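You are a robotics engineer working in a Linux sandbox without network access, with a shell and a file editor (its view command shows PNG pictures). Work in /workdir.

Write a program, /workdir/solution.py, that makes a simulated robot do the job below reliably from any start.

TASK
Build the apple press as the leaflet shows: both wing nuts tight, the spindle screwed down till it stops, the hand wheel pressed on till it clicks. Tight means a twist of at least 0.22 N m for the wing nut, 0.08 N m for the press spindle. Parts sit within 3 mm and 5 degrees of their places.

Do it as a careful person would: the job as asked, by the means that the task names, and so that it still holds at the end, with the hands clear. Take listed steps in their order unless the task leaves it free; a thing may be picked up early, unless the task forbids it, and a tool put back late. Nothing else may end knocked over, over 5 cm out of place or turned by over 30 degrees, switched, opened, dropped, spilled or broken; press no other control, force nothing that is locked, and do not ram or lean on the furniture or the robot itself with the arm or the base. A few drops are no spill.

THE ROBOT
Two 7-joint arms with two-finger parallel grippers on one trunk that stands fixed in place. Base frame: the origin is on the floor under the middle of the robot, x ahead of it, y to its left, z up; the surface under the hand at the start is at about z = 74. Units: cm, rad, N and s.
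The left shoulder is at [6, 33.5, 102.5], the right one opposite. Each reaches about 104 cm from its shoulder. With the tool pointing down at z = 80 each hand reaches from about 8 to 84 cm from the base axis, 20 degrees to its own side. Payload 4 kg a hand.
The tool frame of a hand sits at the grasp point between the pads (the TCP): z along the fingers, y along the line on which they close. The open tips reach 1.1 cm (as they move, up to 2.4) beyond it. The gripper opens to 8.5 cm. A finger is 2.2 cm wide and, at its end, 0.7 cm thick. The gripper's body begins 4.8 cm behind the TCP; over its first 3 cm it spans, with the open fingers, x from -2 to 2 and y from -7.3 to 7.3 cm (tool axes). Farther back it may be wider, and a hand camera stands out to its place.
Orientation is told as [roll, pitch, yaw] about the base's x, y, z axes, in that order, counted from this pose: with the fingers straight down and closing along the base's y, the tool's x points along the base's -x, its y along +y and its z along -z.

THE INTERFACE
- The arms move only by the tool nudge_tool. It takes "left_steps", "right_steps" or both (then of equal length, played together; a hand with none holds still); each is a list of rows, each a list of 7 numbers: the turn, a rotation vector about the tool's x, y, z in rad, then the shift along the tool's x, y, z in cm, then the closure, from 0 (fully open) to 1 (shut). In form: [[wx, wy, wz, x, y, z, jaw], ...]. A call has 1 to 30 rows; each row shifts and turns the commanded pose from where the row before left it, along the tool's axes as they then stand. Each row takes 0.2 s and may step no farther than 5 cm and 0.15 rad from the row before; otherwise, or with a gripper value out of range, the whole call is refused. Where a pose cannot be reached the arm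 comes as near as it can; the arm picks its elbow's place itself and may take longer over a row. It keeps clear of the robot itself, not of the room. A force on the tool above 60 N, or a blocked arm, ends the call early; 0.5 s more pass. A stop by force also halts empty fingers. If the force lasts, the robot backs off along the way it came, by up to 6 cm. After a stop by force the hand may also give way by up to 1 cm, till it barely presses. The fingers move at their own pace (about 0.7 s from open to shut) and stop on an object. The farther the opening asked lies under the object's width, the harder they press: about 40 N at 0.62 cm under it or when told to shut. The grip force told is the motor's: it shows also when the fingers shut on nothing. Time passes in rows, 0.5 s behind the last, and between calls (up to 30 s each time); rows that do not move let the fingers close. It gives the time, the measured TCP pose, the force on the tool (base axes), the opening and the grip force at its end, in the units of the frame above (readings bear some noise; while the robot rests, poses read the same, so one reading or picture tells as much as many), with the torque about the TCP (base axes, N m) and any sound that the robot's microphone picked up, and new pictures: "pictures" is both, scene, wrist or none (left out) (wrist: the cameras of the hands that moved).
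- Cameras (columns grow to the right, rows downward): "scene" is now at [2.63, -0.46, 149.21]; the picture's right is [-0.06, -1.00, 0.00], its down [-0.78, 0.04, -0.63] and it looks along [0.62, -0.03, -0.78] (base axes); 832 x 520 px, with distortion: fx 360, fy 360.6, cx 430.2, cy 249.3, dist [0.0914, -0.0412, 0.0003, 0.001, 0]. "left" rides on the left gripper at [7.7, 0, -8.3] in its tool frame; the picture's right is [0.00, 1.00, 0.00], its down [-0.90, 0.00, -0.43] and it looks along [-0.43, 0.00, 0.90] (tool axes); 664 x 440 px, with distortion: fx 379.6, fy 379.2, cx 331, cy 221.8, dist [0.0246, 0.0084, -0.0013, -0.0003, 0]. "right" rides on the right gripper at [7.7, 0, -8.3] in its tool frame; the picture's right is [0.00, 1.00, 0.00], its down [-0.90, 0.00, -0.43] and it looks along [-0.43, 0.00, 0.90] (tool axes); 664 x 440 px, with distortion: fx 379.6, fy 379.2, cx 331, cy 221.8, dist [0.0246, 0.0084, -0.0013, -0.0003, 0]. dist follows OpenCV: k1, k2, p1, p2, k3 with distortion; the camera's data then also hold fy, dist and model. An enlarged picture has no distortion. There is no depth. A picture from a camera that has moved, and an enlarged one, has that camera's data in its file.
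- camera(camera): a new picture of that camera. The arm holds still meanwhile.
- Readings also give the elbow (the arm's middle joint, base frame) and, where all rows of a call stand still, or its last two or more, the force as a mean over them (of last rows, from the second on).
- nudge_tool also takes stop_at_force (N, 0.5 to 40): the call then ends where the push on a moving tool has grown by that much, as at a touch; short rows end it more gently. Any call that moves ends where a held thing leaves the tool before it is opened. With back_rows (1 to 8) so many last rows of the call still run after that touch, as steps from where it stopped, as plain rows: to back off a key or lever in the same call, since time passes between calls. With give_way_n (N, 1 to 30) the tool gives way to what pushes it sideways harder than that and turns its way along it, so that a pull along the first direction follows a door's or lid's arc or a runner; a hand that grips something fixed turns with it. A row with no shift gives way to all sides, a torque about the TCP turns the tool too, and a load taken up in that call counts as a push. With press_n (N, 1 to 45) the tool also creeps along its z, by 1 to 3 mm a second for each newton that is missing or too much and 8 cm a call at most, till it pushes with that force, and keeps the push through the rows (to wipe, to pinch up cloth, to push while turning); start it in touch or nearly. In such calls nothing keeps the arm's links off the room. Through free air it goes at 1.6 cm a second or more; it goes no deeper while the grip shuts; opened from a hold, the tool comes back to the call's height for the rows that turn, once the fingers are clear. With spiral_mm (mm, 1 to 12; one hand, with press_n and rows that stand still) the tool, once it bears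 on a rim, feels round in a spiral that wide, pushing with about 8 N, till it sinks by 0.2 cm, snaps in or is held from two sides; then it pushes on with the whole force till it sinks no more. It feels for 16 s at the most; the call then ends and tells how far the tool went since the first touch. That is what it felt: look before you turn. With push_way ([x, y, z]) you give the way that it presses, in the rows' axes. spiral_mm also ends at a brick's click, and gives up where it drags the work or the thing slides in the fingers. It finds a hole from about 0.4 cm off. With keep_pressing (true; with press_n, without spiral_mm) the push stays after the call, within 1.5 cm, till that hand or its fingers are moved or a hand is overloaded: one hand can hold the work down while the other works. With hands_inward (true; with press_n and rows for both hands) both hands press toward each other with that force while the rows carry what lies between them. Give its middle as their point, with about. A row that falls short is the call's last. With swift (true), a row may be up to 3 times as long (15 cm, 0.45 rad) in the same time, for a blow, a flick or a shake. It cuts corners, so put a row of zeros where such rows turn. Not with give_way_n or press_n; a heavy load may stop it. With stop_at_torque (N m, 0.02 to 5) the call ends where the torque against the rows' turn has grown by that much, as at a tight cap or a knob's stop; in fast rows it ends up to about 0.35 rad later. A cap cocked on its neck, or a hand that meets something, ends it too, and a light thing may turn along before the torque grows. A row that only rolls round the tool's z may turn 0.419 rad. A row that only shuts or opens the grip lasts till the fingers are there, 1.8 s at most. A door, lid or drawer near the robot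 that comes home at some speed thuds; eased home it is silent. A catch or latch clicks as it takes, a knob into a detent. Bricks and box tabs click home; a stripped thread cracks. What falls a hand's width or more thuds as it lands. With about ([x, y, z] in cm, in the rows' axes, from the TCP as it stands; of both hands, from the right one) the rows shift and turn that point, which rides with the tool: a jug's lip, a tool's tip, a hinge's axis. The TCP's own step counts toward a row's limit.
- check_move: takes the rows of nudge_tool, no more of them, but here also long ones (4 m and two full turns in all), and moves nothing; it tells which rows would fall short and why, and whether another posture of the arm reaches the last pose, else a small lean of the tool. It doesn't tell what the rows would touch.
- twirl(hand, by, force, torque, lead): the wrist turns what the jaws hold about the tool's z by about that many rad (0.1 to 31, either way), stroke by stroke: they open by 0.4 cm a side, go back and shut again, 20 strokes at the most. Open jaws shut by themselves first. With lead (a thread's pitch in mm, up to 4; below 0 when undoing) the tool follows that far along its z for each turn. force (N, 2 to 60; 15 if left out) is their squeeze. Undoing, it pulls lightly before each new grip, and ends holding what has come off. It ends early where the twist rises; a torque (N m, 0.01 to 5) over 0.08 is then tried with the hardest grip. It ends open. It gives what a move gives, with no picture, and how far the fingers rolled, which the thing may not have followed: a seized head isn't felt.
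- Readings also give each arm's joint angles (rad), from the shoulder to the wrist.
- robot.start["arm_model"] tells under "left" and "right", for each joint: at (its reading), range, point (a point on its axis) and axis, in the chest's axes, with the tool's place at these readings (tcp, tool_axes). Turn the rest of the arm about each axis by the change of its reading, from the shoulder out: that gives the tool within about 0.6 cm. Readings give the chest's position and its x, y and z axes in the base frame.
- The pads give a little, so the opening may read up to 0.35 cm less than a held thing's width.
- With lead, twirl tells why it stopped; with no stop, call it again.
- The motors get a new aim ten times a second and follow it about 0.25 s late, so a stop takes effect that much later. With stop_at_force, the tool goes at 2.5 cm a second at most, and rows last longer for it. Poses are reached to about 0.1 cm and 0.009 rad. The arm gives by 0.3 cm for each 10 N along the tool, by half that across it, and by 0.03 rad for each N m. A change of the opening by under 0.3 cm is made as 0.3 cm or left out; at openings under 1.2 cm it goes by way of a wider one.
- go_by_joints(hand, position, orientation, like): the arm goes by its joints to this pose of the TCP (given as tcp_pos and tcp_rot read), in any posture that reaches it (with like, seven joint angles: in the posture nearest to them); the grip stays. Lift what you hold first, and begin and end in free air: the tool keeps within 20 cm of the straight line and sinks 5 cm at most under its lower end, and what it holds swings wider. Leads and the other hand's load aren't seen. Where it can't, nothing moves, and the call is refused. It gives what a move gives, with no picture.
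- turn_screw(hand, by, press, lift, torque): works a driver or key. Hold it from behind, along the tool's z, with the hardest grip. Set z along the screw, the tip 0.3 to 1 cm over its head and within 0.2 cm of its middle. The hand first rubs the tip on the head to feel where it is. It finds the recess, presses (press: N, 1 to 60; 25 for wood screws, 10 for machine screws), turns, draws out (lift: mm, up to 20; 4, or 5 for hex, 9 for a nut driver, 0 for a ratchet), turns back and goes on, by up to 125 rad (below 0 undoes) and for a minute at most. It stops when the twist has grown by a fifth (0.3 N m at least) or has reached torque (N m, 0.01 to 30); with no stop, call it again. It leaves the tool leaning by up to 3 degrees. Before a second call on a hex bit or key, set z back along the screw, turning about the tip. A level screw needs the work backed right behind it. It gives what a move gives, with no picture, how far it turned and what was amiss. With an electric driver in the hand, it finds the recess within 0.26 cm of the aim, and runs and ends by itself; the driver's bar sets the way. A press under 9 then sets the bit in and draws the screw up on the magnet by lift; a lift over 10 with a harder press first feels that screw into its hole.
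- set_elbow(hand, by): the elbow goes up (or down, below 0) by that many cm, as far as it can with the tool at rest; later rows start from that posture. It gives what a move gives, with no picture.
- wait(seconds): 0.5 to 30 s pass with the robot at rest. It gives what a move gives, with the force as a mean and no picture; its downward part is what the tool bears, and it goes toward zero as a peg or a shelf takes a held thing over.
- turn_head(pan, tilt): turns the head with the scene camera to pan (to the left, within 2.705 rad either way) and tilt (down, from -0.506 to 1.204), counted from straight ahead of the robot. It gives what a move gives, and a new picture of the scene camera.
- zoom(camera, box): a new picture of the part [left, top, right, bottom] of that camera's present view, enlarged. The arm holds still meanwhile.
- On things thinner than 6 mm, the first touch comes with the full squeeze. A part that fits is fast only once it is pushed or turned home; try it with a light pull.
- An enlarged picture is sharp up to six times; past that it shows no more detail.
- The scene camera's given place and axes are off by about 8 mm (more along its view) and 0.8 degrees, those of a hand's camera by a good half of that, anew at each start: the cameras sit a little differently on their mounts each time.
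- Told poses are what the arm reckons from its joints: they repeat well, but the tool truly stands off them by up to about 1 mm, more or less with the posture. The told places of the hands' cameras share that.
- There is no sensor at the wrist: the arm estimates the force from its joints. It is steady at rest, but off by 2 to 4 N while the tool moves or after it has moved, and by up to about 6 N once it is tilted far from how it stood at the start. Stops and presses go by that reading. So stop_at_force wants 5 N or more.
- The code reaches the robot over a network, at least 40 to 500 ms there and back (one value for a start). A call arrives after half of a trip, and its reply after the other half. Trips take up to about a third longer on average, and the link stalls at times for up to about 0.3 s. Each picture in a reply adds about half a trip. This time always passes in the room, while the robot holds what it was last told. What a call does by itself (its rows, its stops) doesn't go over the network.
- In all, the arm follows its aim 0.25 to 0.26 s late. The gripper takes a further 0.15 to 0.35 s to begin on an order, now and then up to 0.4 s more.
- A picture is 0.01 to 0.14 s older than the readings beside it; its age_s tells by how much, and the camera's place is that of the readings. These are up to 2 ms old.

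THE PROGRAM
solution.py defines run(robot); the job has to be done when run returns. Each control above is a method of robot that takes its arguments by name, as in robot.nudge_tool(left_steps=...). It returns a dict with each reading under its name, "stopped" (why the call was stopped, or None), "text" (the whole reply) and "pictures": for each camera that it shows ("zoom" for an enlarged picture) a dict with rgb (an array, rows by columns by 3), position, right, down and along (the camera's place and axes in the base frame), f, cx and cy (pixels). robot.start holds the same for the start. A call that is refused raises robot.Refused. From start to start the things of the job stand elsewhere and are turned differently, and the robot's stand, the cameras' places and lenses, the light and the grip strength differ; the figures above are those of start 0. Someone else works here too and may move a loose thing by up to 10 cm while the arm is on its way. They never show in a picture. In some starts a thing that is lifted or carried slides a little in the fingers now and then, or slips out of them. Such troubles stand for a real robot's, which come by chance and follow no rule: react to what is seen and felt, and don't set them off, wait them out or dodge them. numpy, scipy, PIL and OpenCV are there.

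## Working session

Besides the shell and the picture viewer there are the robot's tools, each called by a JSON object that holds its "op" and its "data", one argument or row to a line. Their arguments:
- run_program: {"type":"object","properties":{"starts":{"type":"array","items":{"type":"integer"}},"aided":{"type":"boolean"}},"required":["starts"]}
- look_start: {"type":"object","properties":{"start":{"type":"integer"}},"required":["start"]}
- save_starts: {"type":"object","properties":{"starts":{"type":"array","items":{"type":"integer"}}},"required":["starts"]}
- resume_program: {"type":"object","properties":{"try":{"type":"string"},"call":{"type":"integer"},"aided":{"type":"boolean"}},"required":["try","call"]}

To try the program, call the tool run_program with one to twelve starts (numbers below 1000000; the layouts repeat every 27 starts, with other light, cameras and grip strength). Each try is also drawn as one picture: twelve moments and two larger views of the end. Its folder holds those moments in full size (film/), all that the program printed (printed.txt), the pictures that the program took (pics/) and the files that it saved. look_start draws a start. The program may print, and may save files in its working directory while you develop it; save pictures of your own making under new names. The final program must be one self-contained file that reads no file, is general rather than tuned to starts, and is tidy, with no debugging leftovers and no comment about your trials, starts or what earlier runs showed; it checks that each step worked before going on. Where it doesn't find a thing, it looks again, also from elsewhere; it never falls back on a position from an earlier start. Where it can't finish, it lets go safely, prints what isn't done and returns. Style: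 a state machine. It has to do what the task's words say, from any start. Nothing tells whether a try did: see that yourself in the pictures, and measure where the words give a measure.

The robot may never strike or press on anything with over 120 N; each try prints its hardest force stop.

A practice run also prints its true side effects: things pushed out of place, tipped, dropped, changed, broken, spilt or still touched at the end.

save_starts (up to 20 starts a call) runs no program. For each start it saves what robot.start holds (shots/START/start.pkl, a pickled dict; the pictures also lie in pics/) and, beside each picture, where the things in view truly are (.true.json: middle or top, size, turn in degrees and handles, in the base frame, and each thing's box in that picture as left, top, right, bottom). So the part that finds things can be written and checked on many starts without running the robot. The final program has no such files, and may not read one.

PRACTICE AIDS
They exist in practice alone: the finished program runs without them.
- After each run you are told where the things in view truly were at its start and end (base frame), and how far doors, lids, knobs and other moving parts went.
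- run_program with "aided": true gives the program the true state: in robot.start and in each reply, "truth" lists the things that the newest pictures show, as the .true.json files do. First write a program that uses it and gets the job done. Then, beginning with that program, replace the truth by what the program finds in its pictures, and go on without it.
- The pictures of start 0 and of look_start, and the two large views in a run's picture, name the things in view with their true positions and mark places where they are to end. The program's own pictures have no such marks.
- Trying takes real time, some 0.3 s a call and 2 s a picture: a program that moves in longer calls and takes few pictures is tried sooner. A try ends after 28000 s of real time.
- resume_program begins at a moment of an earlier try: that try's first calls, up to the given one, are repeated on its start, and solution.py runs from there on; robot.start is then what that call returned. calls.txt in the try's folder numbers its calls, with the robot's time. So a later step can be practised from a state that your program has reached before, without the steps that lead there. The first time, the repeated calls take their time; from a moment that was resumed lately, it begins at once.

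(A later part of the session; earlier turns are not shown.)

```bash
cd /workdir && cat src/85_job.py
```

```text
# -------------------------------------------------------------------------------- the job

@dataclass(frozen=True, eq=False)
class Step:
    """A part starts rise above its place on the base, and is in once it is less than entry above it."""
    part: str
    mate: str
    offset: np.ndarray
    spins: int
    rise: float
    entry: float
    fasten: str = ''


IN_PAN = flat(0, 0, DECK, pi)
BEAM_TOP = SHOULDER + BEAM_THICKNESS


def first(results):
    return next(filter(None, results), None)


def slot(number):
    return IN_PAN @ turn(Z * number * pi / 5) @ shift((SLOT_RADIUS, 0, SLOT_FLOOR))


STEPS = (Step('cup', 'base', shift(SEAT), 24, 1.4, 0.2),
         Step('pan', 'base', IN_PAN, 1, 2.4, 0.45),
         *[Step('stave', 'pan', slot(number), 2, 2.6, 1.15) for number in (5, 3, 7, 4, 6, 2, 8, 1, 9, 0)],
         Step('hoop', 'pan', lifted(IN_PAN, 8.0), 24, 2.3, 0.9),
         Step('plate', 'hoop', lifted(IN_PAN, GRATE), 24, 8.7, 0.9),
         Step('beam', 'base', shift(Z * SHOULDER), 2, 4.3, 0.9),
         *[Step('nut', 'beam', shift((*at, LEAD_IN)), 24, 1.4, 0.35, 'reach_nut') for at in POSTS],
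         Step('spindle', 'beam', shift(Z * ENTERED), 24, 3.6, 0.9, 'reach_spindle'),
         Step('wheel', 'spindle', shift(Z * (SCREWED + COLLAR + WHEEL_TRAVEL)), 24, 1.7, 0.5, 'press_wheel'))
HOPS = [radius * heading(bearing) for radius, count in ((0, 1), (0.13, 5), (0.27, 9)) for bearing in fan(count)]
TOUCH = 8.0
FORK_GAP, FORK_HEIGHT, FORK_PLAY, HOVER = 1.95, 0.9, 0.5, 2.0
TIGHT, FULL_TURNS = 0.55, 5
CENTRED, TOLERANCE = 0.17, 0.3
PATIENCE = 7


class Job:
    """The state machine: each state is a method that returns the next state."""

    def __init__(self, robot):
        self.robot, self.bench = robot, Bench(robot)
        self.surveys = self.looks = self.strokes = self.stalls = 0
        self.hand = self.thing = self.plan = self.way_back = self.trouble = self.stroke = None
        self.setbacks, self.detours, self.shifts, self.turns = (Counter() for _ in range(4))
        self.state, self.step, self.reviewed, self.offsets = self.prepare, STEPS[0], False, {}

    def run(self):
        while self.state:
            try:
                self.state = self.state()
            except (Trouble, ValueError, self.robot.Refused) as trouble:
                print(f'Setback: {trouble}.')
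                self.trouble, self.state = trouble, self.recover

    # getting to know the table

    def prepare(self):
        """Parks the hands, and finds how their cameras sit."""
        for hand in self.bench.hands:
            if hand.pose[2, 3] < TABLE + 36:
                hand.slide(lifted(hand.aim, TABLE + 36 - hand.pose[2, 3]), 3.0)
        for hand in self.bench.hands:
            if not hand.swing(hand.parking(46.0)):
                self.bench.park(hand)
            for _ in range(3):
                if hand.calibrate():
                    break
                hand.slide(shift((4, -hand.sign * 6, 0)) @ hand.aim)
        return self.survey

    def survey(self):
        """Looks over the whole table for the things that are not known or lost."""
        bench = self.bench
        chart = Chart(bench.survey(3.0 * (self.surveys % 3)), (36, -72), (104, 72), 0.25)
        self.surveys += 1
        for thing in bench.things:
            if thing.lost:
                bench.refind(chart, thing, self.seats(thing))
        for kind in KINDS.values():
            while len(bench.named(kind.name)) < kind.count and kind.name != 'stave':
                pose = bench.find(chart, kind)
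                if pose is None:
                    break
                bench.things.append(Thing(kind, pose))
                if kind.name == 'rack':
                    rack = bench.things[-1]
                    bench.things += [Thing(KINDS['stave'], pose @ pocket, rack) for pocket in POCKETS]
        if self.surveys < 3 and any(len(bench.named(kind.name)) < kind.count for kind in KINDS.values()):
            return self.survey
        if bench.hull is None and bench.things:
            bench.hull = cv2.convexHull(np.vstack([thing.skin()[:, :2] for thing in bench.things]).astype(np.float32))
        return self.choose

    def search(self):
        """Looks round the place of the thing in doubt, and over the whole table if it is not there."""
        bench, thing = self.bench, self.thing
        x, y = thing.skin().mean(0)[:2]
        near = max(x - 10, 52)
        spots = [(near, y - 12), (near, y + 12), (near + 20, y + 10), (near + 20, y - 10)]
        views = bench.overlook(bench.hands[int(y < 0)], spots, np.array([x - 2, y, TABLE]))
        chart = Chart(views, (x - 22, y - 22), (x + 22, y + 22), 0.2)
        for anchor in bench.named('base') + bench.named('rack') if views else ():
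            bench.track(views, anchor)
        for suspect in filter(None, (thing.carrier, thing)):
            suspect.lost = True
            if views:
                bench.refind(chart, suspect, self.seats(suspect))
        if thing.lost:
            return self.survey
        self.looks += 1
        seen_from_afar = thing.fallen and hypot(*thing.skin().mean(0)[:2] - (x, y)) > 9
        return self.search if seen_from_afar and self.looks < 3 else self.choose

    def seats(self, thing):
        """The places in the press and in the rack into which a part may have dropped."""
        seats = [Berth(base.pose @ step.offset, base, max(step.rise, LIFT)) for base in self.bench.named('base')
                 for step in self.todo() if step.part == thing.name]
        return seats + [Berth(rack.pose @ pocket, rack) for rack in self.bench.named('rack') for pocket in POCKETS
                        if thing.name == 'stave']

    # choosing what to do

    def todo(self):
        done = [thing.step for thing in self.bench.things if thing.done]
        return [step for step in STEPS if step not in done]

    def choose(self):
        self.plan = self.hand = None
        todo = self.todo()
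        if not self.reviewed and (not todo or todo[0].part == 'beam'):
            return self.review
        if not todo:
            return self.finish
        self.step = step = todo[0]
        self.thing = first(thing for thing in self.bench.things if thing.step is step and not thing.lost)
        if self.thing:
            self.strokes = self.stalls = 0
            return getattr(self, step.fasten)
        if not self.loose('base') or not self.loose(step.part):
            raise Trouble(f'the base or the {step.part} was not found')
        self.plan = self.plan_errand() or self.plan_step()
        if not self.plan:
            stray = min(self.loose(step.part), key=lambda thing: bool(thing.carrier))
            raise Trouble(f'the {step.part} cannot be brought to its place', stray)
        self.hand, self.thing = self.plan.hand, self.plan.thing
        self.thing.pose = self.thing.pose @ self.plan.twin
        self.detours[self.thing] += not self.plan.goal.final
        return self.approach

    def loose(self, name):
        return [thing for thing in self.bench.named(name) if not thing.step and not thing.lost]

    def goal(self, step):
        base, mates = self.bench.named('base')[0], self.bench.named(step.mate)
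        return Goal(base, step.offset @ spins(step.spins), step.rise, step.entry, mates[0] if mates else None, True)

    def stages(self, thing):
        """Yields places where a part can be put down, to be taken again in another way."""
        bench = self.bench
        if thing.name == 'stave':
            base, pan, rack = (bench.named(name)[0] for name in ('base', 'pan', 'rack'))
            later = [step.offset for step in self.todo()[1:] if step.part == 'stave']
            for anchor, offsets, mate in ((base, later, pan), (rack, POCKETS, rack)):
                free = [offset @ spins(2) for offset in offsets if bench.vacant(anchor.pose @ offset, thing.kind, None)]
                yield Goal(anchor, np.reshape(free, (-1, 4, 4)), 2.6, 1.15, mate)
        for rest in thing.kind.rests:
            yield bench.open_ground(thing, rest.pose)
        if thing.fallen:
            yield bench.open_ground(thing, thing.grounded())

    def plan_step(self):
        """A plan for the present step. Parts that are already at the press go first, then stray ones."""
        goal, loose = self.goal(self.step), self.loose(self.step.part)
        groups = ([thing for thing in loose if thing.carrier is goal.anchor],
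                  [thing for thing in loose if not thing.carrier],
                  [thing for thing in loose if thing.carrier not in (goal.anchor, None)])
        return first(self.plan_for(group, goal) for group in groups if group)

    def plan_for(self, things, goal):
        """The cheapest plan to bring one of the things to the goal, or at least to a better place."""
        bench, plan, rows = self.bench, None, options(self.bench.hands, things[0].kind.grips, False)
        for thing in things:
            plan = plan_direct(rows, thing, goal, bench.obstacles(thing), plan.cost if plan else np.inf) or plan
        if plan and plan.cost < DETOUR + 2:
            return plan
        things = sorted((thing for thing in things if self.detours[thing] < PATIENCE),
                        key=lambda thing: self.ease(thing, bench.obstacles(thing)))
        for thing in things[:3]:
            obstacles, limit = bench.obstacles(thing), plan.cost if plan else np.inf
            plan = first(plan_detour(bench.hands, thing, thing.kind.grips, stage, goal, obstacles, obstacles, limit)
                         for stage in self.stages(thing)) or plan
        return plan or first(map(self.plan_ahead, things[:1]))

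    def plan_ahead(self, thing):
        """The first move for a part that has to be put down more than once, or that none of its grips fits."""
        hands, obstacles, grips = self.bench.hands, self.bench.obstacles(thing), thing.kind.grips
        stages = [stage for stage in self.stages(thing) if len(stage.offsets)]
        as_it_lies = self.bench.open_ground(thing, thing.grounded())
        return (first(plan_detour(hands, thing, grips, stage, stages[0], obstacles, obstacles) for stage in stages[1:])
                or first(plan_direct(options(hands, grips), thing, stage, obstacles) for stage in stages)
                or plan_direct(options(hands, grabs(thing, obstacles)), thing, as_it_lies, obstacles))

    def ease(self, thing, obstacles):
        return takes(options(self.bench.hands, thing.kind.grips), thing, obstacles).cheapest()[0]

    def plan_errand(self):
        """A plan to fetch a part early, where the growing press would be in the way of it later."""
        bench, early = self.bench, [step for step in self.todo() if not step.fasten]
        base, used_up = bench.named('base')[0], [thing for step in early for thing in self.loose(step.part)]
        press = [solid for step in early for solid in KINDS[step.part].shape.placed(base.pose @ step.offset)]
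        for step in self.todo()[len(early):] if early else ():
            for thing in self.loose(step.part):
                if thing.reachable or self.detours[thing] > 2:
                    continue
                left = [solid for other in bench.things if other not in (thing, *used_up) for solid in other.solids()]
                thing.reachable = self.ease(thing, Obstacles(left + press)) < DETOUR
                plan = None if thing.reachable else self.plan_fetch(thing, self.goal(step), press)
                if plan:
                    return plan
        return None

    def plan_fetch(self, thing, goal, press):
        bench, now = self.bench, self.bench.obstacles(thing)

        def plan_with(grips, rest):
            stage, later = bench.open_ground(thing, rest), Obstacles(bench.solids(thing) + press)
            return plan_detour(bench.hands, thing, grips, stage, goal, now, later)

        return plan_with(thing.kind.grips, thing.kind.rests[0].pose) or plan_with(grabs(thing, now), thing.grounded())

    # moving a part

    def approach(self):
        """Looks at the part from near by."""
        bench, hand, thing, grip = self.bench, self.hand, self.thing, self.plan.grip
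        hand.opening = grip.width + grip.spare
        bench.send(hand, bench.vantage(hand, thing.pose @ grip.tool))
        if thing.carrier:
            freedoms = spreads((0.15, 0.15, 0.03), (0.008, 0.008, 0.02))
        else:
            tilt, yaw = 0.015 * thing.fallen, 0.06 * (len(twins_at(thing.kind, thing.pose)) < 3)
            freedoms = spreads((0.3, 0.3, 0.03 + 2 * tilt), (tilt, tilt, yaw))
        planned = thing.pose
        thing.pose = bench.confirm([hand.view(grown(thing.skin(), 1.0))], thing, freedoms, margin=0.1)
        cramped = hand.room(thing.pose @ grip.tool, hand.opening, bench.obstacles(thing)) < 0
        return self.choose if cramped and distance(planned, thing.pose) > 0.2 else self.grasp

    def grasp(self):
        bench, hand, thing, grip = self.bench, self.hand, self.thing, self.plan.grip
        tool = thing.pose @ grip.tool
        bench.go(hand, backed(tool, BACK_OFF))
        if not hand.follow(line(hand.aim, tool, 0.3), stop_at_force=TOUCH):
            raise Trouble(f'the hand met something on its way to the {thing.name}', thing)
        last_look = bench.match([hand.view(grown(thing.skin(), 1.0))], thing, spreads((0.07, 0.07, 0.05), (0, 0, 0.01)))
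        if last_look.count > 30 and last_look.support < 0.2:
            raise Trouble(f'the {thing.name} is not between the fingers', thing)
        hand.open_to(0.0 if grip.rough else grip.width - 1.0)
        if hand.gap < 0.3 if grip.rough else abs(hand.gap - grip.width + 0.05) > 0.3:
            raise Trouble(f'the fingers missed the {thing.name}', thing)
        anchor, rise, obstacles = thing.carrier or bench, thing.rise, bench.obstacles(thing)
        while thing.fallen and rise < 10 and obstacles.room(thing.skin() + Z * rise, 0.0) < 0.3:
            rise += 1.0
        self.way_back = Goal(anchor, [inverse(anchor.pose) @ thing.pose], rise, 1.0)
        hand.load, hand.in_hand, hand.held_gap, thing.carrier = thing, inverse(grip.tool), hand.gap, None
        if not hand.slide(lifted(hand.aim, rise), 0.4):
            raise Trouble(f'the {thing.name} did not come up')
        return self.carry

    def seat(self):
        """Where the hand has to be for its load to be at the goal."""
        return self.plan.goal.anchor.pose @ self.plan.offset @ inverse(self.hand.in_hand)

    def carry(self):
        self.bench.go(self.hand, lifted(self.seat(), self.plan.goal.rise))
        if not self.hand.holds():
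            raise Trouble(f'the {self.thing.name} has left the fingers')
        return self.align

    def align(self):
        """Sees how the part sits in the fingers and where its mate is, and lines the two up."""
        bench, hand, thing, goal = self.bench, self.hand, self.thing, self.plan.goal
        views = [hand.view(grown(thing.skin(), 1.5))]
        closing = hand.pose[:3, 1]
        axes = frame(np.c_[unit(np.cross(closing, Z)), closing, Z])
< truncated 3 characters >     sway = (0.025, 0.025, 0.06) if hypot(*self.plan.grip.tool[:2, 3]) > 4 else (0.008, 0.025, 0.008)
        freedoms = pivoted(spreads((0.1, 0.06, 0.2), sway, axes), thing.pose, apply(hand.pose, Z * 1.8))
        match = bench.match(views, thing, freedoms)
        if match.support > 0.45 and thing.name != 'stave':
            hand.in_hand, thing.pose = inverse(hand.pose) @ match.pose, match.pose
        if goal.mate and not bench.track(views, goal.mate) and goal.mate is goal.anchor:
            raise Trouble(f'the {goal.mate.name} is not seen where it should be', goal.mate)
        hand.slide(lifted(self.seat(), goal.rise), 0.3)
        return self.insert

    def insert(self):
        """Lowers the part till it touches. If that is too early, tries again a little to the side."""
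        hand, seat, drop = self.hand, self.seat(), self.plan.grip.drop
        for hop in HOPS:
            if hop.any():
                hand.follow([lifted(hand.aim, 0.3), shift(hop) @ lifted(seat, hand.pose[2, 3] - seat[2, 3] + 0.3)])
            hand.follow(line(hand.aim, shift(hop) @ lifted(seat, drop or -1.1), 0.15), stop_at_force=TOUCH)
            height = hand.pose[2, 3] - seat[2, 3]
            if not hand.holds():
                raise Trouble(f'the {self.thing.name} has left the fingers')
            if height < -0.8:
                raise Trouble(f'the {self.thing.name} did not touch down')
            if height < self.plan.goal.entry:
                return self.release
        raise Trouble(f'the {self.thing.name} does not go in')

    def release(self):
        hand, thing, (*_, grip, goal, offset) = self.hand, self.thing, self.plan
        hand.open_to(grip.width + grip.spare)
        hand.load, thing.pose = None, goal.anchor.pose @ offset
        thing.carrier, thing.rise = None if goal.anchor is self.bench else goal.anchor, max(goal.rise, LIFT)
        hand.slide(backed(hand.aim, BACK_OFF), 0.6)
        return self.inspect

    def inspect(self):
        """Looks whether the part is where it should be. If it is not, it will be taken again."""
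        bench, hand, thing, goal = self.bench, self.hand, self.thing, self.plan.goal
        views = [hand.view(grown(thing.skin(), 1.5))]
        bench.go(hand, bench.vantage(hand, backed(hand.aim, -BACK_OFF)))
        views.append(hand.view(grown(thing.skin(), 1.5)))
        if not thing.carrier:
            turns = (0.0, -0.5, 0.5) if self.plan.grip.rough else (0.0,)
            thing.pose = bench.confirm(views, thing, spreads((0.3, 0.3, 0.03), (0, 0, 0.1)), turns)
            return self.choose
        seen = bench.confirm(views, thing, spreads((0.12, 0.12, 0.2), (0.025, 0.025, 0.02)))
        if not goal.final or not self.fits(thing, seen):
            thing.pose = seen
            if goal.final:
                raise Trouble(f'the {thing.name} does not sit right')
            return self.choose
        thing.step = self.step
        if not self.step.fasten:
            return self.advance
        thing.pose = shift(seen[:3, 3] - thing.pose[:3, 3]) @ thing.pose
        return self.choose

    def fits(self, thing, seen):
        """Tells whether a part is near enough to the pose that it should have."""
        off, tilt = apply(seen - thing.pose, thing.shape.middle), np.linalg.norm(seen[:3, 2] - thing.pose[:3, 2])
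        if self.step.fasten:
            return hypot(*off[:2]) < 0.4 and tilt < 0.2
        return hypot(*off[:2]) < 0.3 and abs(off[2]) < 0.5 and tilt < 0.07

    def advance(self):
        self.thing.done, self.reviewed = True, False
        for hand in self.bench.hands:
            hand.clicked = False
        return self.choose

    # looking the press over

    def review(self):
        """Measures how far the parts that sit loosely in the press are from the middle between the posts."""
        bench, still_open = self.bench, bool(self.todo())
        base, cup, hoop, plate, beam = (bench.named(name)[0] for name in ('base', 'cup', 'hoop', 'plate', 'beam'))
        x, y = base.pose[:2, 3]
        self.hand, self.reviewed = bench.hands[int(y < 0)], True
        views = bench.overlook(self.hand, [(x - 12, y - 13), (x - 12, y + 13)], np.array([x - 3, y, TABLE + 10]))
        if not views:
            raise Trouble('the press cannot be looked over')
        datum = base if still_open else beam
        change = bench.gauge(views, datum, 0.3).pose @ inverse(datum.pose)
        for thing in (cup, hoop, plate) if still_open else (cup, hoop):
            match = bench.gauge(views, thing, 0.2, change @ thing.pose)
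            if match.support > 0.5 and thing is not cup:
                self.offsets[thing] = (match.pose - change @ thing.pose)[:3, 3] * (1, 1, 0)
        self.thing = first(thing for thing in self.astray(CENTRED if still_open else TOLERANCE)
                           if self.shifts[thing] < 5)
        return self.centre if self.thing else self.choose

    def astray(self, limit):
        return [thing for thing, off in self.offsets.items() if hypot(*off[:2]) > limit]

    def centre(self):
        """Shifts a part into the middle, with the fingers closing along that way."""
        bench, hand, thing, off = self.bench, self.hand, self.thing, self.offsets[self.thing]
        self.shifts[thing] += 1
        take = takes(options([hand], thing.kind.grips, False), thing, bench.obstacles(thing))
        take.costs -= 10 * np.abs(take.ways[:, :, 0, :3, 1] @ unit(off))
        cost, row, column = take.cheapest()
        if cost == np.inf:
            return self.choose
        grip, planned = take.rows[row][1], take.ways[row, column, 0]

        def sighted():
            view = hand.view(grown(planned[None, :3, 3], 4.0))
            return bench.gauge([view], thing, 0.25).pose @ inverse(thing.pose) @ planned

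        hand.opening = grip.width + grip.spare
        bench.send(hand, bench.vantage(hand, planned))
        tool = sighted()
        bench.go(hand, backed(tool, BACK_OFF))
        if hand.slide(tool, 0.3, stop_at_force=TOUCH):
            tool = tool @ shift(Y * (inverse(tool) @ sighted())[1, 3])
            hand.follow([tool])
            hand.open_to(grip.width - 1.0)
            hand.slide(shift(-off) @ tool, 0.1, stop_at_force=15)
            hand.open_to(grip.width + grip.spare)
        hand.slide(backed(hand.aim, BACK_OFF), 0.6)
        return self.review

    # fastening

    def height(self):
        """How far the part in work is above the foot of the base."""
        return self.thing.pose[2, 3] - self.bench.named('base')[0].pose[2, 3]

    def sink(self, turned, pitch):
        self.turns[self.thing] += turned / (2 * pi)
        self.thing.pose = lifted(self.thing.pose, -pitch * turned / (2 * pi))

    def check_home(self, height):
        """A part that has come to a stop has to be low enough, or to have gone round often enough."""
        if self.height() > height and self.turns[self.thing] < FULL_TURNS:
            raise Trouble(f'the {self.thing.name} has jammed on its way down')

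    def count_stroke(self, most):
        self.strokes += 1
        if self.strokes > most:
            raise Trouble(f'the {self.thing.name} does not come to a stop')

    def comes_tight(self, step, idle):
        """Turns on in small steps, and tells whether the twist at rest grows well above the idle one and stays."""
        high = 0
        for _ in range(12):
            high = high + 1 if self.hand.twist() - idle > TIGHT - 0.1 * high else 0
            if high == 2:
                return True
            self.hand.follow([step @ self.hand.aim])
        return False

    def reach_nut(self):
        self.hand, pose = plan_pointing(self.bench.hands, apply(self.thing.pose, Z * FORK_HEIGHT), FORK_GAP, HOVER)
        self.hand.opening = FORK_GAP
        self.bench.send(self.hand, pose)
        return self.turn_nut

    def turn_nut(self):
        """One stroke, with the fingers as a fork to either side of the wings."""
        bench, hand, nut = self.bench, self.hand, self.thing
        self.count_stroke(22)
        views = []
        for turns in (fan(4, pi), (0.0,)):
            views.append(hand.view(grown(nut.skin(), 1.0)))
            spread = 0.1 if self.strokes > 1 else 0.15
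            nut.pose = bench.confirm(views, nut, spreads((spread, spread, 0.06), (0, 0, 0.15)), turns)
            start = wrap(hand.wound() + yaw_of(hand.aim) - yaw_of(nut.pose) + 0.9, pi) - 0.9
            hand.roll(start - hand.wound(), 0.35)
        fork = shift(apply(nut.pose, Z * FORK_HEIGHT) - apply(hand.aim, Z * tip(FORK_GAP))) @ hand.aim
        if not hand.follow([lifted(fork, HOVER), *line(lifted(fork, HOVER), fork, 0.4)], stop_at_force=TOUCH):
            raise Trouble('the fingers did not get round the nut')
        idle, tight = hand.twist(), False
        if not hand.roll(1.85 - start, 0.15 if self.height() > BEAM_TOP + 0.2 else 0.08, stop_at_torque=0.45):
            tight = self.comes_tight(turn(hand.aim[:3, 2] * 0.05, hand.aim[:3, 3]), idle)
        turned = max(hand.wound() - start - FORK_PLAY, 0.0)
        nut.pose = nut.pose @ turn(-Z * turned)
        self.sink(turned, NUT_PITCH)
        hand.roll(-0.2, 0.1)
        hand.slide(lifted(hand.aim, HOVER), 0.7)
        if not tight:
            return self.turn_nut
        self.check_home(BEAM_TOP + 0.3)
        return self.advance

    def reach_spindle(self):
        bench, spindle = self.bench, self.thing
        self.hand, tool = plan_strokes(bench.hands, spindle, bench.obstacles(spindle))
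        self.hand.opening, self.stroke = KNURL_WIDTH + 1.0, inverse(spindle.pose) @ tool
        bench.send(self.hand, backed(tool, BACK_OFF))
        views = [self.hand.view(grown(spindle.skin(), 1.0))]
        spindle.pose = bench.confirm(views, spindle, spreads((0.1, 0.1, 0.15), (0, 0, 0)))
        if not self.hand.follow(line(self.hand.aim, spindle.pose @ self.stroke, 0.3), stop_at_force=TOUCH):
            raise Trouble('the fingers did not get round the spindle')
        return self.turn_spindle

    def turn_spindle(self):
        """One stroke, with the knurl between the fingers."""
        bench, hand, spindle = self.bench, self.hand, self.thing
        self.count_stroke(50)

        def tool(turned, sunk=0.0):
            return lifted(spindle.pose, -sunk) @ turn(Z * (STROKE / 2 - turned)) @ self.stroke

        views = [hand.view(grown(spindle.skin(), 1.0))]
        hand.follow([tool(turned) for turned in np.linspace(angle(hand.aim, tool(0)), 0, 14)])
        views.append(hand.view(grown(spindle.skin(), 1.0)))
        match = bench.match(views, spindle, spreads((0.04, 0.04, 0.06), (0, 0, 0)))
        if match.support > spindle.kind.support:
            spindle.pose = match.pose
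        hand.follow([tool(0)])
        hand.open_to(KNURL_WIDTH - 1.0)
        if abs(hand.gap - KNURL_WIDTH) > 0.5:
            hand.open_to(KNURL_WIDTH + 1.0)
            raise Trouble('the fingers missed the spindle', spindle)
        begin = hand.pose
        way = [tool(turned, (SPINDLE_PITCH + 0.2) * turned / (2 * pi)) for turned in np.linspace(0, STROKE, 17)[1:]]
        tight = (not hand.follow(way, stop_at_torque=0.35)
                 and self.comes_tight(turn(-Z * 0.03, spindle.pose[:3, 3]), min(hand.twist(), 0.2)))
        turned = angle(begin, hand.pose)
        self.stalls = self.stalls + 1 if turned < STROKE / 2 else 0
        self.sink(turned, SPINDLE_PITCH)
        hand.open_to(KNURL_WIDTH + 1.0)
        if not tight and self.stalls < 4:
            return self.turn_spindle
        hand.slide(backed(hand.aim, BACK_OFF), 0.6)
        self.check_home(SCREWED + 0.4)
        return self.advance

    def press_wheel(self):
        """Pushes on the hub with the closed finger tips, harder and harder, till it clicks."""
        bench, wheel = self.bench, self.thing
        hand, pose = plan_pointing(bench.hands, apply(wheel.pose, Z * HUB), 0.0, HOVER)
        self.hand, hand.opening = hand, 0.0
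        out = pose[:3, 2] * (1, 1, 0)
        pose = shift(unit(out) * min(0.7, 10 * hypot(*out[:2]))) @ pose @ turn(Z * pi / 2)
        bench.send(hand, pose)
        hand.follow(line(pose, lifted(pose, -HOVER - 1.5), 0.15), stop_at_force=TOUCH)
        if abs(pose[2, 3] - HOVER - hand.pose[2, 3]) > 0.8:
            raise Trouble('the fingers did not meet the wheel', wheel)
        for force in (15, 25, 35, 45, 45):
            hand.follow([hand.aim] * 8, press_n=force, push_way=(-hand.aim[2, :3]).tolist())
            if hand.clicked:
                break
        hand.slide(lifted(pose, 2), 0.5)
        if not any(either.clicked for either in bench.hands):
            raise Trouble('the wheel has not clicked')
        return self.advance

    # when something goes wrong, and at the end

    def recover(self):
        """Puts back what is held, gets the hand clear, and looks for what is in doubt."""
        hand, doubt = self.hand, getattr(self.trouble, 'doubt', None)
        self.setbacks[self.step] += 1
        if self.plan:
            self.thing.shunned.append((hand, self.plan.grip.tool))
        if hand and hand.holds() and self.plan.goal is not self.way_back:
            hand.slide(lifted(hand.aim, max(lifted(self.seat(), self.plan.goal.rise)[2, 3] - hand.aim[2, 3], 0)), 0.5)
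            self.plan = self.plan._replace(goal=self.way_back, offset=self.way_back.offsets[0])
            if doubt:
                doubt.lost = True
            return self.carry
        if hand and hand.load:
            if hand.holds():
                height = hand.load.skin()[:, 2].min() - TABLE
                hand.slide(lifted(hand.aim, -height - 0.5), 0.3, stop_at_force=TOUCH)
            doubt, hand.load = hand.load, None
            doubt.pose, self.reviewed = doubt.grounded(), False
        if hand and self.setbacks[self.step] <= PATIENCE + 1:
            self.withdraw(hand)
        if self.setbacks[self.step] > PATIENCE:
            return self.finish
        if doubt and not doubt.seen:
            doubt.decoys.append(doubt.pose)
        self.plan, self.thing, self.looks = None, doubt, 0
        return self.search if doubt else self.choose if hand else self.survey

    def withdraw(self, hand):
        if self.plan:
            hand.open_to(self.plan.grip.width + self.plan.grip.spare)
        if hand.room(hand.aim, hand.opening, self.bench.obstacles()) < 1.0:
            hand.slide(backed(hand.aim, BACK_OFF), 0.6)

    def finish(self):
        for hand in self.bench.hands:
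            with contextlib.suppress(Trouble, self.robot.Refused):
                self.bench.park(hand)
        undone = ', '.join(dict.fromkeys(step.part for step in self.todo()))
        if undone:
            print(f'Not done: {undone}.')
        for thing in self.astray(TOLERANCE):
            print(f'Not done: the {thing.name} is {np.linalg.norm(self.offsets[thing]):.2f} cm off its place.')
        if not undone and not self.astray(TOLERANCE):
            print('The apple press is built.')
        return None


def run(robot):
    Job(robot).run()
```

```bash
cd /workdir && cat src/75_bench.py src/60_parts.py
```

```text
# ------------------------------------------------------------------------------ the bench

CRUISE = TABLE + 11.0
SURVEY_SPOTS = ((52, 48), (78, 48), (78, 13), (52, 13))
STAND_OFFS = ((9, 0), (6, 3), (3, 5), (14, 0), (6, 0), (3, 2), (3, 0))
LEVELS = (0.0, 2.2, DECK, DECK + GRATE)
SPANS = (0.4, 0.25, 0.15, 0.1)
Berth = namedtuple('Berth', 'pose carrier rise', defaults=[None, LIFT])


def spreads(shifts, turns, axes=np.eye(4)):
    """Freedoms along and about the given axes; those with no spread are left out."""
    directions = axes[:3, :3].T
    freedoms = np.r_[np.c_[directions, 0 * directions], np.c_[0 * directions, directions]] * np.c_[[*shifts, *turns]]
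    return freedoms[np.r_[shifts, turns] > 0]


def pivoted(freedoms, pose, point):
    """The freedoms of a pose, with the turns made about a point in place of its origin."""
    return np.c_[freedoms[:, :3] + np.cross(freedoms[:, 3:], pose[:3, 3] - point), freedoms[:, 3:]]


class Bench:
    """What stands on the table, and the ways of the hands among it."""

    def __init__(self, robot):
        self.hands = [Hand(robot, side) for side in ('left', 'right')]
        self.things, self.hull, self.pose = [], None, np.eye(4)

    def named(self, name):
        return [thing for thing in self.things if thing.name == name]

    def solids(self, but=None):
        return [solid for thing in self.things if not but or but not in (thing, thing.carrier)
                for solid in thing.solids()]

    def obstacles(self, but=None):
        return Obstacles(self.solids(but))

    # moving

    def clearance(self, hand, poses, ends, obstacles):
        """The least share that the poses have of the room they should have, which shrinks near the ends."""
        least, gap = 1.0, max(hand.gap, hand.opening)
        if hand.strain(poses).max() == np.inf:
            return -1.0
        for pose in poses:
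            wanted = min(1.5, 0.1 + 0.2 * min(distance(pose, end) for end in ends))
            room = hand.room(pose, gap, obstacles, wanted)
            if hand.load:
                room = obstacles.room(apply(pose @ hand.in_hand, hand.load.shape.skin), 0.0, room)
            least = min(least, room / wanted)
            if least < 0:
                break
        return least

    def exits(self, hand, pose, sidesteps, ends, obstacles):
        """Ways from a pose up to where the hand can travel: their clearances, lengths and corners."""
        found, firsts = [], [pose, backed(pose, 7), *[shift(step) @ pose for step in sidesteps]]
        for first, extra in itertools.product(firsts, (0, 5, 10, 16)):
            low = first[2, 3] - 3.0
            if hand.load:
                low = min(low, apply(first @ hand.in_hand, hand.load.shape.skin)[:, 2].min())
            rise = max(0.0, CRUISE - low) + extra
            corners = [pose] + [first] * (first is not pose) + [hand.raised(first, rise)] * bool(rise)
            poses = [step for a, b in zip(corners, corners[1:]) for step in line(a, b, 1.0)]
            clear = self.clearance(hand, poses, ends, obstacles) if poses else 1.0
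            if clear > 0:
                found.append((clear, len(poses), corners))
        return found

    def route(self, hand, target):
        """Stretches of poses that lead clear of everything to the target, or None."""
        obstacles, ends = self.obstacles(hand.load), (hand.aim, target)
        if distance(*ends) < 12 and self.clearance(hand, line(*ends, 1.0), ends, obstacles) >= 0.7:
            return [line(*ends, 2.0)]
        best, stretches = 0.0, None
        for sidesteps in ([], [length * heading(angle) + 0.3 * Z for length in (2, 5) for angle in fan(8)]):
            pairs = itertools.product(*[self.exits(hand, end, sidesteps, ends, obstacles) for end in ends])
            for (clear_up, _, up), (clear_down, _, down) in sorted(pairs, key=lambda pair: pair[0][1] + pair[1][1]):
                if min(clear_up, clear_down) <= best + 0.1 * bool(stretches):
                    continue
                across = hand.arc(up[-1], down[-1])
                halves = [blend(a, b, 0.5) for a, b in zip([up[-1], *across], across)]
                clear = min(clear_up, clear_down, self.clearance(hand, across + halves, ends, obstacles))
                if clear > best:
                    best, stretches = clear, [*[line(a, b, 2.0) for a, b in zip(up, up[1:])], across,
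                                              *[line(a, b, 2.0) for a, b in zip(down[::-1], down[-2::-1])]]
            if best > 0.5:
                break
        return stretches

    def vantage(self, hand, tool):
        """A pose with room round it, from which the hand's camera sees what lies in the grasp at tool."""
        obstacles, poses = self.obstacles(), [lifted(backed(tool, back), up) for back, up in STAND_OFFS]
        return max((pose for pose in poses if hand.strain(pose)[0] < np.inf),
                   key=lambda pose: hand.room(pose, hand.opening, obstacles, 0.8), default=backed(tool, BACK_OFF))

    def go(self, hand, target):
        stretches = self.route(hand, target)
        if stretches is None:
            raise Trouble(f'the {hand.side} hand has no free way')
        for poses in stretches:
            if not hand.follow(poses):
                raise Trouble(f'the {hand.side} hand was stopped on its way')

    def park(self, hand):
        """Takes a hand up and aside, where its arm can also get back into an easy posture."""
        try:
            if distance(hand.aim, hand.parking()) > 3:
                self.go(hand, hand.parking())
        except Trouble:
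            hand.slide(hand.raised(hand.aim, max(TABLE + 38 - hand.aim[2, 3], 0)), 0.5, stop_at_force=15)
        if hand.pose[2, 3] < TABLE + 32:
            raise Trouble(f'the {hand.side} hand is stuck')
        if hand.drift() > 0.4 or distance(hand.aim, hand.parking()) > 3:
            hand.swing(hand.parking())

    def send(self, hand, target):
        """Moves one hand, once the other is out of its way."""
        self.park(self.hands[hand is self.hands[0]])
        if hand.drift() > 1.0:
            self.park(hand)
        self.go(hand, target)

    # looking

    def overlook(self, hand, spots, target=None):
        """Pictures from as near above the spots as the hand can get, straight down or towards a target."""
        views = []
        hand.opening = FULL_GAP
        for spot in np.c_[spots, np.full(len(spots), TABLE)]:
            for back, up in itertools.product((0, 8, 16, 24), (42, 48)):
                eye = spot + up * Z - back * unit((spot - hand.shoulder) * (1, 1, 0))
                pose = hand.looking(eye, spot if target is None else target)
                if (hand.strain(pose)[0] < np.inf and hand.room(pose, FULL_GAP, self.obstacles()) >= 2
                        and self.route(hand, pose)):
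                    self.send(hand, pose)
                    views.append(hand.view())
                    break
        return views

    def survey(self, stray):
        """Pictures of the whole table, from places that stray this far from the usual ones."""
        views = []
        for hand in self.hands:
            own = self.overlook(hand, [(x + stray, hand.sign * (y + stray)) for x, y in SURVEY_SPOTS])
            if own and hand.ground is None:
                hand.ground = np.median([view.ground for view in own], 0)
            for view in own:
                view.adapt(hand.ground)
            views += own
        if not views:
            raise Trouble('the table cannot be looked over')
        return views

    def vacant(self, pose, kind, but):
        return all(kind.shape.apart(pose, other.pose) > 1.2 for other in self.named(kind.name) if other is not but)

    def find(self, chart, kind, but=None):
        """The pose at which the chart best shows a thing of a kind on the table, clear of the known things."""
        shape = FULL_RACK if kind.name == 'rack' and not but else kind.shape
        sightings, obstacles = [(view, shape) for view in chart.views], Obstacles(self.solids(but), 0.0)

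        def possible(pose, slack):
            skin = apply(pose, kind.shape.skin)
            return (obstacles.room(skin, 0.0) > -slack and hidden(obstacles.solids, skin, SKY).mean() < 0.5
                    and self.vacant(pose, kind, but))

        found = [(score, pose) for score, pose in chart.search(shape, kind.rests[0], 8)
                 if score > kind.score and possible(pose, 0.8)]
        best, least = None, 1.0
        for score, pose in found[:4]:
            match = fit(sightings, pose, spreads((0.3, 0.3, 0), (0, 0, 0.1)), SPANS, self.near(pose, but))
            merit = match.support + 0.7 * score / kind.score
            if merit > least and possible(match.pose, 0.25):
                best, least = match.pose, merit
        return best

    def hunt(self, chart, thing, seats):
        """The berth of a part that may have fallen: in one of the seats, lying flat, or leaning on something."""
        kind, shape, rest, obstacles = thing.kind, thing.shape, thing.kind.rests[0], self.obstacles(thing)
        known = [other for other in self.things if other is not thing and not other.lost]
        clues = Clues(chart, shape, known, np.r_[thing.skin().mean(0)[:2], TABLE + 4])
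        askew = clues.search()
        lying = [pose for level in LEVELS
                 for _, pose in chart.search(shape, Rest(lifted(rest.pose, level), rest.yaws), 3)]
        guesses = ([(seat, 0.015, 0.5) for seat in seats] + [(Berth(pose), 0.08, 0.0) for pose in askew]
                   + [(Berth(pose), 0.015, 0.2) for pose in lying + [levelled(kind, pose) for pose in askew]])
        sightings, fields = [(view, shape) for view in chart.views], clues.fields(0.05)
        best, least = None, 1.45
        for berth, tilt, favour in guesses:
            freedoms = spreads((0.2, 0.2, 0.05 + 3 * tilt), (tilt, tilt, 0.03 if berth.carrier else 0.1))
            match = fit(sightings, berth.pose, freedoms, SPANS, self.near(berth.pose, thing))
            merit = (favour + match.support * min(1, match.count / 120) + clues.scores(match.pose[None], fields)[0]
                     - 0.3 * sum(shape.apart(match.pose, decoy) < 1.2 for decoy in thing.decoys))
            if (merit > least and match.support > 0.42 and self.vacant(match.pose, kind, thing)
                    and obstacles.room(apply(match.pose, shape.skin), 0.0) < 0.6):
                best, least = berth if berth.carrier else Berth(match.pose), merit
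        return best

    def refind(self, chart, thing, seats):
        """Brings a lost thing up to date, if the chart shows it where it was or somewhere else."""
        turns = fan(4, pi) if thing.step and thing.name == 'nut' else (0.0,)
        match = self.best_match(chart.views, thing, spreads((0.3, 0.3, 0.05), (0, 0, 0.08)), turns)
        if match.support > 0.55 and match.count > 40 and (thing.step or not thing.kind.grips):
            pose = match.pose
        elif not thing.kind.grips:
            pose = self.find(chart, thing.kind, thing)
        else:
            berth = self.hunt(chart, thing, seats)
            pose = berth and berth.pose
            if thing.step and (thing.shape.apart(pose, thing.pose) < 1.5 if berth else match.support > 0.25):
                pose = thing.pose
            elif berth:
                pose = thing.settle(*berth)
        if pose is not None:
            self.relocate(thing, pose @ inverse(thing.pose))
            thing.lost = False

    def near(self, pose, but):
        return [solid for other in self.things if other is not but and distance(other.pose, pose) < 30
                for solid in other.solids()]

    def match(self, views, thing, freedoms, pose=None, shape=None):
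        """How well, and where, the views show a thing near the pose that it is thought to have."""
        pose = thing.pose if pose is None else pose
        in_the_open = bool(thing.kind.grips) and not thing.carrier and not thing.fallen
        sightings = [(view, shape or thing.shape) for view in views]
        return locate(sightings, pose, freedoms, self.near(pose, thing), in_the_open)

    def gauge(self, views, thing, spread, pose=None):
        """Matches a thing in the press by its top: at like heights, the errors of a camera cancel."""
        freedoms = spreads((spread, spread, 0.1), (0, 0, 0.005 * (len(thing.kind.twins) < 5)))
        match = self.match(views, thing, freedoms, pose, TOPS.get(thing.name))
        if match.support < 0.25:
            raise Trouble(f'the {thing.name} is no longer in its place', thing)
        return match

    def best_match(self, views, thing, freedoms, turns):
        matches = [self.match(views, thing, freedoms, displace(thing.pose, np.r_[0, 0, 0, Z * by])) for by in turns]
        return max(matches, key=lambda match: match.support)

    def confirm(self, views, thing, freedoms, turns=(0.0,), margin=0.0):
        """The pose of a thing that the views have to show, turned by one of the turns."""
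        match = self.best_match(views, thing, freedoms, turns)
        if match.support + 0.15 * match.colour < thing.kind.support + margin:
            raise Trouble(f'the {thing.name} is not seen where it should be', thing)
        thing.seen = True
        return match.pose

    def track(self, views, thing):
        """Shifts a thing, with what it stands in and with, to where the views show it. Tells whether they may."""
        for spread in (0.1, 0.25):
            match = self.match(views, thing, spreads((spread, spread, 0), (0, 0, 0)))
            if match.support > 0.5 and match.count > 200 * spread:
                self.relocate(thing.carrier or thing, match.pose @ inverse(thing.pose))
                return True
        return match.support > 0.25 or match.count < 60

    def relocate(self, carrier, change):
        """Notes that a thing has moved, with all that stands in it."""
        for thing in self.things:
            if carrier in (thing, thing.carrier):
                thing.pose = change @ thing.pose

    def open_ground(self, thing, rest):
        """The goal of all poses, tilted like rest, where a part would lie well clear of the others."""
        obstacles, places = Obstacles(self.solids(thing), floor=0.0), []
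        rest = shift(-apply(rest, thing.shape.middle) * (1, 1, 0)) @ rest
        spots = [(x, y) for x in np.arange(44.0, 93, 4) for y in np.arange(-52.0, 53, 4)
                 if cv2.pointPolygonTest(self.hull, (x, y), True) > 3]
        for spot in sorted(spots, key=lambda spot: hypot(spot[0] - 52, (abs(spot[1]) - 15) / 2)):
            poses = [flat(*spot, 0, yaw) @ rest for yaw in fan(12)]
            places += [pose for pose in poses if obstacles.room(apply(pose, thing.shape.skin), 0.0) >= 1.8]
            if len(places) > 240:
                break
        return Goal(self, np.reshape(places, (-1, 4, 4)), 1.5, 0.8)


# ------------------------------------------------------------------------------- the parts

Grip = namedtuple('Grip', 'tool width spare cost rough drop')
Rest = namedtuple('Rest', 'pose yaws')
Kind = namedtuple('Kind', 'name count shape twins grips rests score support')
LEANS = (0, 8, 15, 22, 28, 34, 40, 46, 52)
LIFT = 2.5


def pinches(contact, closing, depth, width, spare, leans=LEANS, up=Z, cost=0.0, rough=False, drop=0.0):
    """Grips that close along an axis, leaning about it, with the pads' low corner depth under the contact.

    They open by spare more than the width. Rough grips serve only to move a part to a better place.
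    Grips with a drop let go that far above the seat, where the fingers would not fit lower down.
    """
    grips, side = [], np.cross(closing, up)
    for lean in map(radians, leans):
        back, across = up * cos(lean) + side * sin(lean), side * cos(lean) - up * sin(lean)
        inset = min(PAD, depth / (abs(sin(lean)) + cos(lean)))
        overlap = (depth - inset * abs(sin(lean))) / cos(lean)
        origin = contact + back * (tip(width) - overlap) - np.sign(lean) * across * (PAD - inset)
        for way in (np.array(closing, float), -np.array(closing, float)):
            tool = frame(np.c_[np.cross(back, way), way, -back], origin)
            grips.append(Grip(tool, width, spare, cost, rough, drop))
    return grips


def either_way(leans):
    return sorted({*leans, *(-lean for lean in leans)})


def spins(count):
    return np.array([turn(Z * 2 * pi * k / count) for k in range(count)])


def flips(height):
    return np.r_[spins(2), turn(X * pi, Z * height / 2) @ spins(2)]


def fan(count, period=2 * pi):
    return np.arange(count) * period / count


def resting(yaws=(0.0,), height=0.0, tilt=(0.0, 0.0, 0.0)):
    return Rest(shift(Z * (TABLE + height)) @ turn(tilt), yaws)


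def up_at(tilt):
    """The way up, in the axes of a part that is tilted about its x."""
    return np.array([0.0, sin(tilt), cos(tilt)])


NUT_TIPPED, PLATE_TIPPED, CUP_TIPPED, SPINDLE_LYING = 2.0, 1.96, -1.485, 1.44


def pan_grips():
    return [grip for way in map(heading, np.radians(range(30, 331, 15)))
            for grip in pinches(7.79 * way + 2.1 * Z, way, 0.68, 0.43, 0.8, either_way(LEANS))]


def stave_grips():
    leans = (0, 4, 8, 12, 15, 18, 22, 28, 34, 40, 46, 52, 58)
    lying = [-lean for lean in range(22, 71, 6)]
    return (pinches((0, 0, 8.0), X, 1.1, 0.9, 1.0, leans)
            + pinches((0, 0.35, 8.35), X, 0.65, 0.9, 0.7, leans, cost=0.4)
            + pinches((0, 0, 8.0), Y, 1.0, 2.6, 1.0, cost=0.4)
            + pinches((0, 0, 8.55), Y, 0.45, 2.6, 0.8, cost=1.5, drop=0.8)
            + pinches((0, 0, 8.1), Y, 0.3, 2.6, 1.0, lying, X, cost=1.0)
            + pinches((0, 0, 8.6), Y, 0.3, 2.6, 0.8, lying, X, cost=3.0, drop=0.8)
            + pinches((0, -0.5, 8.0), X, 0.8, 0.9, 1.0, lying, -Y, cost=1.0)
            + [grip for z in (2.0, 4.5, 7.0) for closing, up, depth, width in ((Y, X, 0.3, 2.6), (X, -Y, 0.3, 0.9))
               for grip in pinches((0, 0, z), closing, depth, width, 1.0, either_way(LEANS), up, 1.0, True)])


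def plate_grips():
    leans = LEANS + (58, 64)
    return (pinches((0, 0, 7.5), X, 1.1, 2.78, 1.4, leans)
            + pinches((0, 0, 5.5), X, 1.0, 2.78, 1.4, either_way(leans), up_at(PLATE_TIPPED), 1, True))


def beam_grips():
    ways = (((0, 4, 1.1), X, 0.85, 3.4, Z), ((0.8, 0, 1), Z, 0.7, 2.0, X), ((0.8, 4, 1), Z, 0.7, 2.0, X))
    return sum((pinches(contact, closing, depth, width, 1.0, either_way(LEANS), up, 1 + contact[1], True)
                for contact, closing, depth, width, up in ways), pinches((0, 0, 1.1), X, 0.85, 3.4, 1.4))


def nut_grips():
    leans = range(-72, 73, 4)
    return (pinches((0, 0, 1.65), X, 0.58, 4.0, 1.0, leans, Y)
            + pinches((0, 0, 1.6), X, 0.38, 4.0, 1.0, leans, up_at(NUT_TIPPED), 6))


KNURL_MIDDLE, KNURL_WIDTH = Z * (NECK + COLLAR) / 2, 2 * KNURL


def spindle_grips():
    """The knurl is round, so the fingers may also come at it from the side."""
    leans, up = either_way(LEANS + (58, 64)), up_at(SPINDLE_LYING)
    grips = pinches((0, 0, 4.2), X, 0.85, 1.18, 1.0, leans, up, 1, True)
    for cant, depth in ((0, 1.05), (0.21, 0.68), (-0.21, 0.68), (0.42, 0.35), (-0.42, 0.35)):
        closing, canted = apply(turn(Z * cant), (X, up))
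        grips += pinches(KNURL_MIDDLE, closing, depth, KNURL_WIDTH, 1.0, leans, canted, 4 * abs(cant), abs(cant) > 0.3)
    return grips


def cup_grips():
    return (pinches((0, 0, 2.9), X, 1.2, 4.8, 1.4)
            + pinches((0, 0, 2.0), X, 1.0, 4.7, 1.4, either_way(LEANS), up_at(CUP_TIPPED), 1, True)
            + pinches((0, 0, 1.2), -X, 1.0, 4.6, 1.4, LEANS, -Z, 0, True))


UPRIGHT = [resting()]

# A part begins in the first of its rests, and can be put down in any of them.
KINDS = {kind.name: kind for kind in (
    Kind('base', 1, BASE, spins(1), [], [resting(np.arange(-0.32, 0.33, 0.04))], 1.1, 0.3),
    Kind('leaflet', 1, LEAFLET, spins(1), [], [resting(np.arange(-0.51, 0.52, 0.03))], 0.95, 0.3),
    Kind('rack', 1, RACK, spins(2), [], [resting(fan(52, pi))], 0.5, 0.3),
    Kind('pan', 1, PAN, spins(1), pan_grips(), [resting(fan(60))], 1.5, 0.35),
    Kind('hoop', 1, HOOP, spins(24), pinches((5.385, 0, 1.3), X, 1.05, 1.73, 1.4, either_way(LEANS)),
         UPRIGHT, 1.0, 0.35),
    Kind('plate', 1, PLATE, spins(24), plate_grips(),
         [*UPRIGHT, resting(height=4.51, tilt=X * PLATE_TIPPED)], 0.9, 0.35),
    Kind('stand', 1, STAND, spins(1), [], UPRIGHT, 0.9, 0.3),
    Kind('beam', 1, BEAM, flips(BEAM_THICKNESS), beam_grips(),
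         [resting(fan(62, pi)), resting(height=1.2, tilt=-Y * pi / 4), resting(height=1.7, tilt=-Y * pi / 2)],
         0.6, 0.35),
    Kind('wheel', 1, WHEEL, spins(24), pinches((0, 0, 0.8), X, 0.62, 5.7, 1.2), UPRIGHT, 0.85, 0.35),
    Kind('spindle', 1, SPINDLE, spins(24), spindle_grips(), [resting(fan(62), 0.56, X * SPINDLE_LYING)], 1.0, 0.3),
    Kind('cup', 1, CUP, spins(24), cup_grips(), [*UPRIGHT, resting(height=2.1, tilt=X * CUP_TIPPED)], 0.5, 0.35),
    Kind('nut', 2, NUT, spins(2), nut_grips(),
         [resting(fan(32), BOSS, X * pi / 2), resting(height=1.14, tilt=X * NUT_TIPPED)], 0.5, 0.3),
    Kind('stave', 10, STAVE, flips(STAVE_LENGTH), stave_grips(), [resting(fan(32, pi), 0.45, -Y * pi / 2)], 0.6, 0.3))}


def twins_at(kind, pose):
    """The turns that leave a part as it looks, with the same side up."""
    return kind.twins[np.linalg.norm((pose @ kind.twins - pose)[:, 2, :3], axis=1) < 0.2]


def levelled(kind, pose):
    """A part's pose, brought into the nearest of its rests on the table."""
    twin, rest = max(itertools.product(pose @ kind.twins, kind.rests),
                     key=lambda pair: pair[0][2, :3] @ pair[1].pose[2, :3])
    level = turn(Z * yaw_of(twin @ inverse(rest.pose))) @ rest.pose
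    return shift(apply(twin - level, kind.shape.middle) * (1, 1, 0)) @ level


class Thing:
    """A thing on the table: where it is, what it stands in, which step put it in, and whether that is done."""

    def __init__(self, kind, pose, carrier=None):
        self.kind, self.shape, self.name = kind, kind.shape, kind.name
        self.pose, self.carrier, self.rise, self.step = pose, carrier, LIFT, None
        self.done = self.seen = self.lost = self.reachable = False
        self.shunned, self.decoys = [], []

    def solids(self):
        return self.shape.placed(self.pose)

    def skin(self):
        return apply(self.pose, self.shape.skin)

    def grounded(self):
        """The pose brought straight down onto the table."""
        lowest = self.skin()[:, 2].min()
        return lifted(self.pose, np.clip(lowest, TABLE, TABLE + 0.12) - lowest)

    def settle(self, pose, carrier, rise):
        """Notes that the part has got somewhere by itself. Where it is nearly at rest on the table, it is so."""
        self.pose, self.carrier, self.rise, self.step = pose, carrier, rise, None
        self.done = self.seen = self.reachable = False
        if not carrier:
            level = levelled(self.kind, pose)
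            if min(np.abs(apply(pose @ twin - level, self.shape.skin)).max() for twin in self.kind.twins) < 0.55:
                self.pose = level
            elif self.skin()[:, 2].min() < TABLE + 0.4:
                self.pose = self.grounded()
        return self.pose

    @property
    def fallen(self):
        return not self.carrier and not np.allclose(self.pose[2], self.kind.rests[0].pose[2], atol=0.15)

    def twins(self):
        return self.kind.twins if self.fallen else twins_at(self.kind, self.pose)
```

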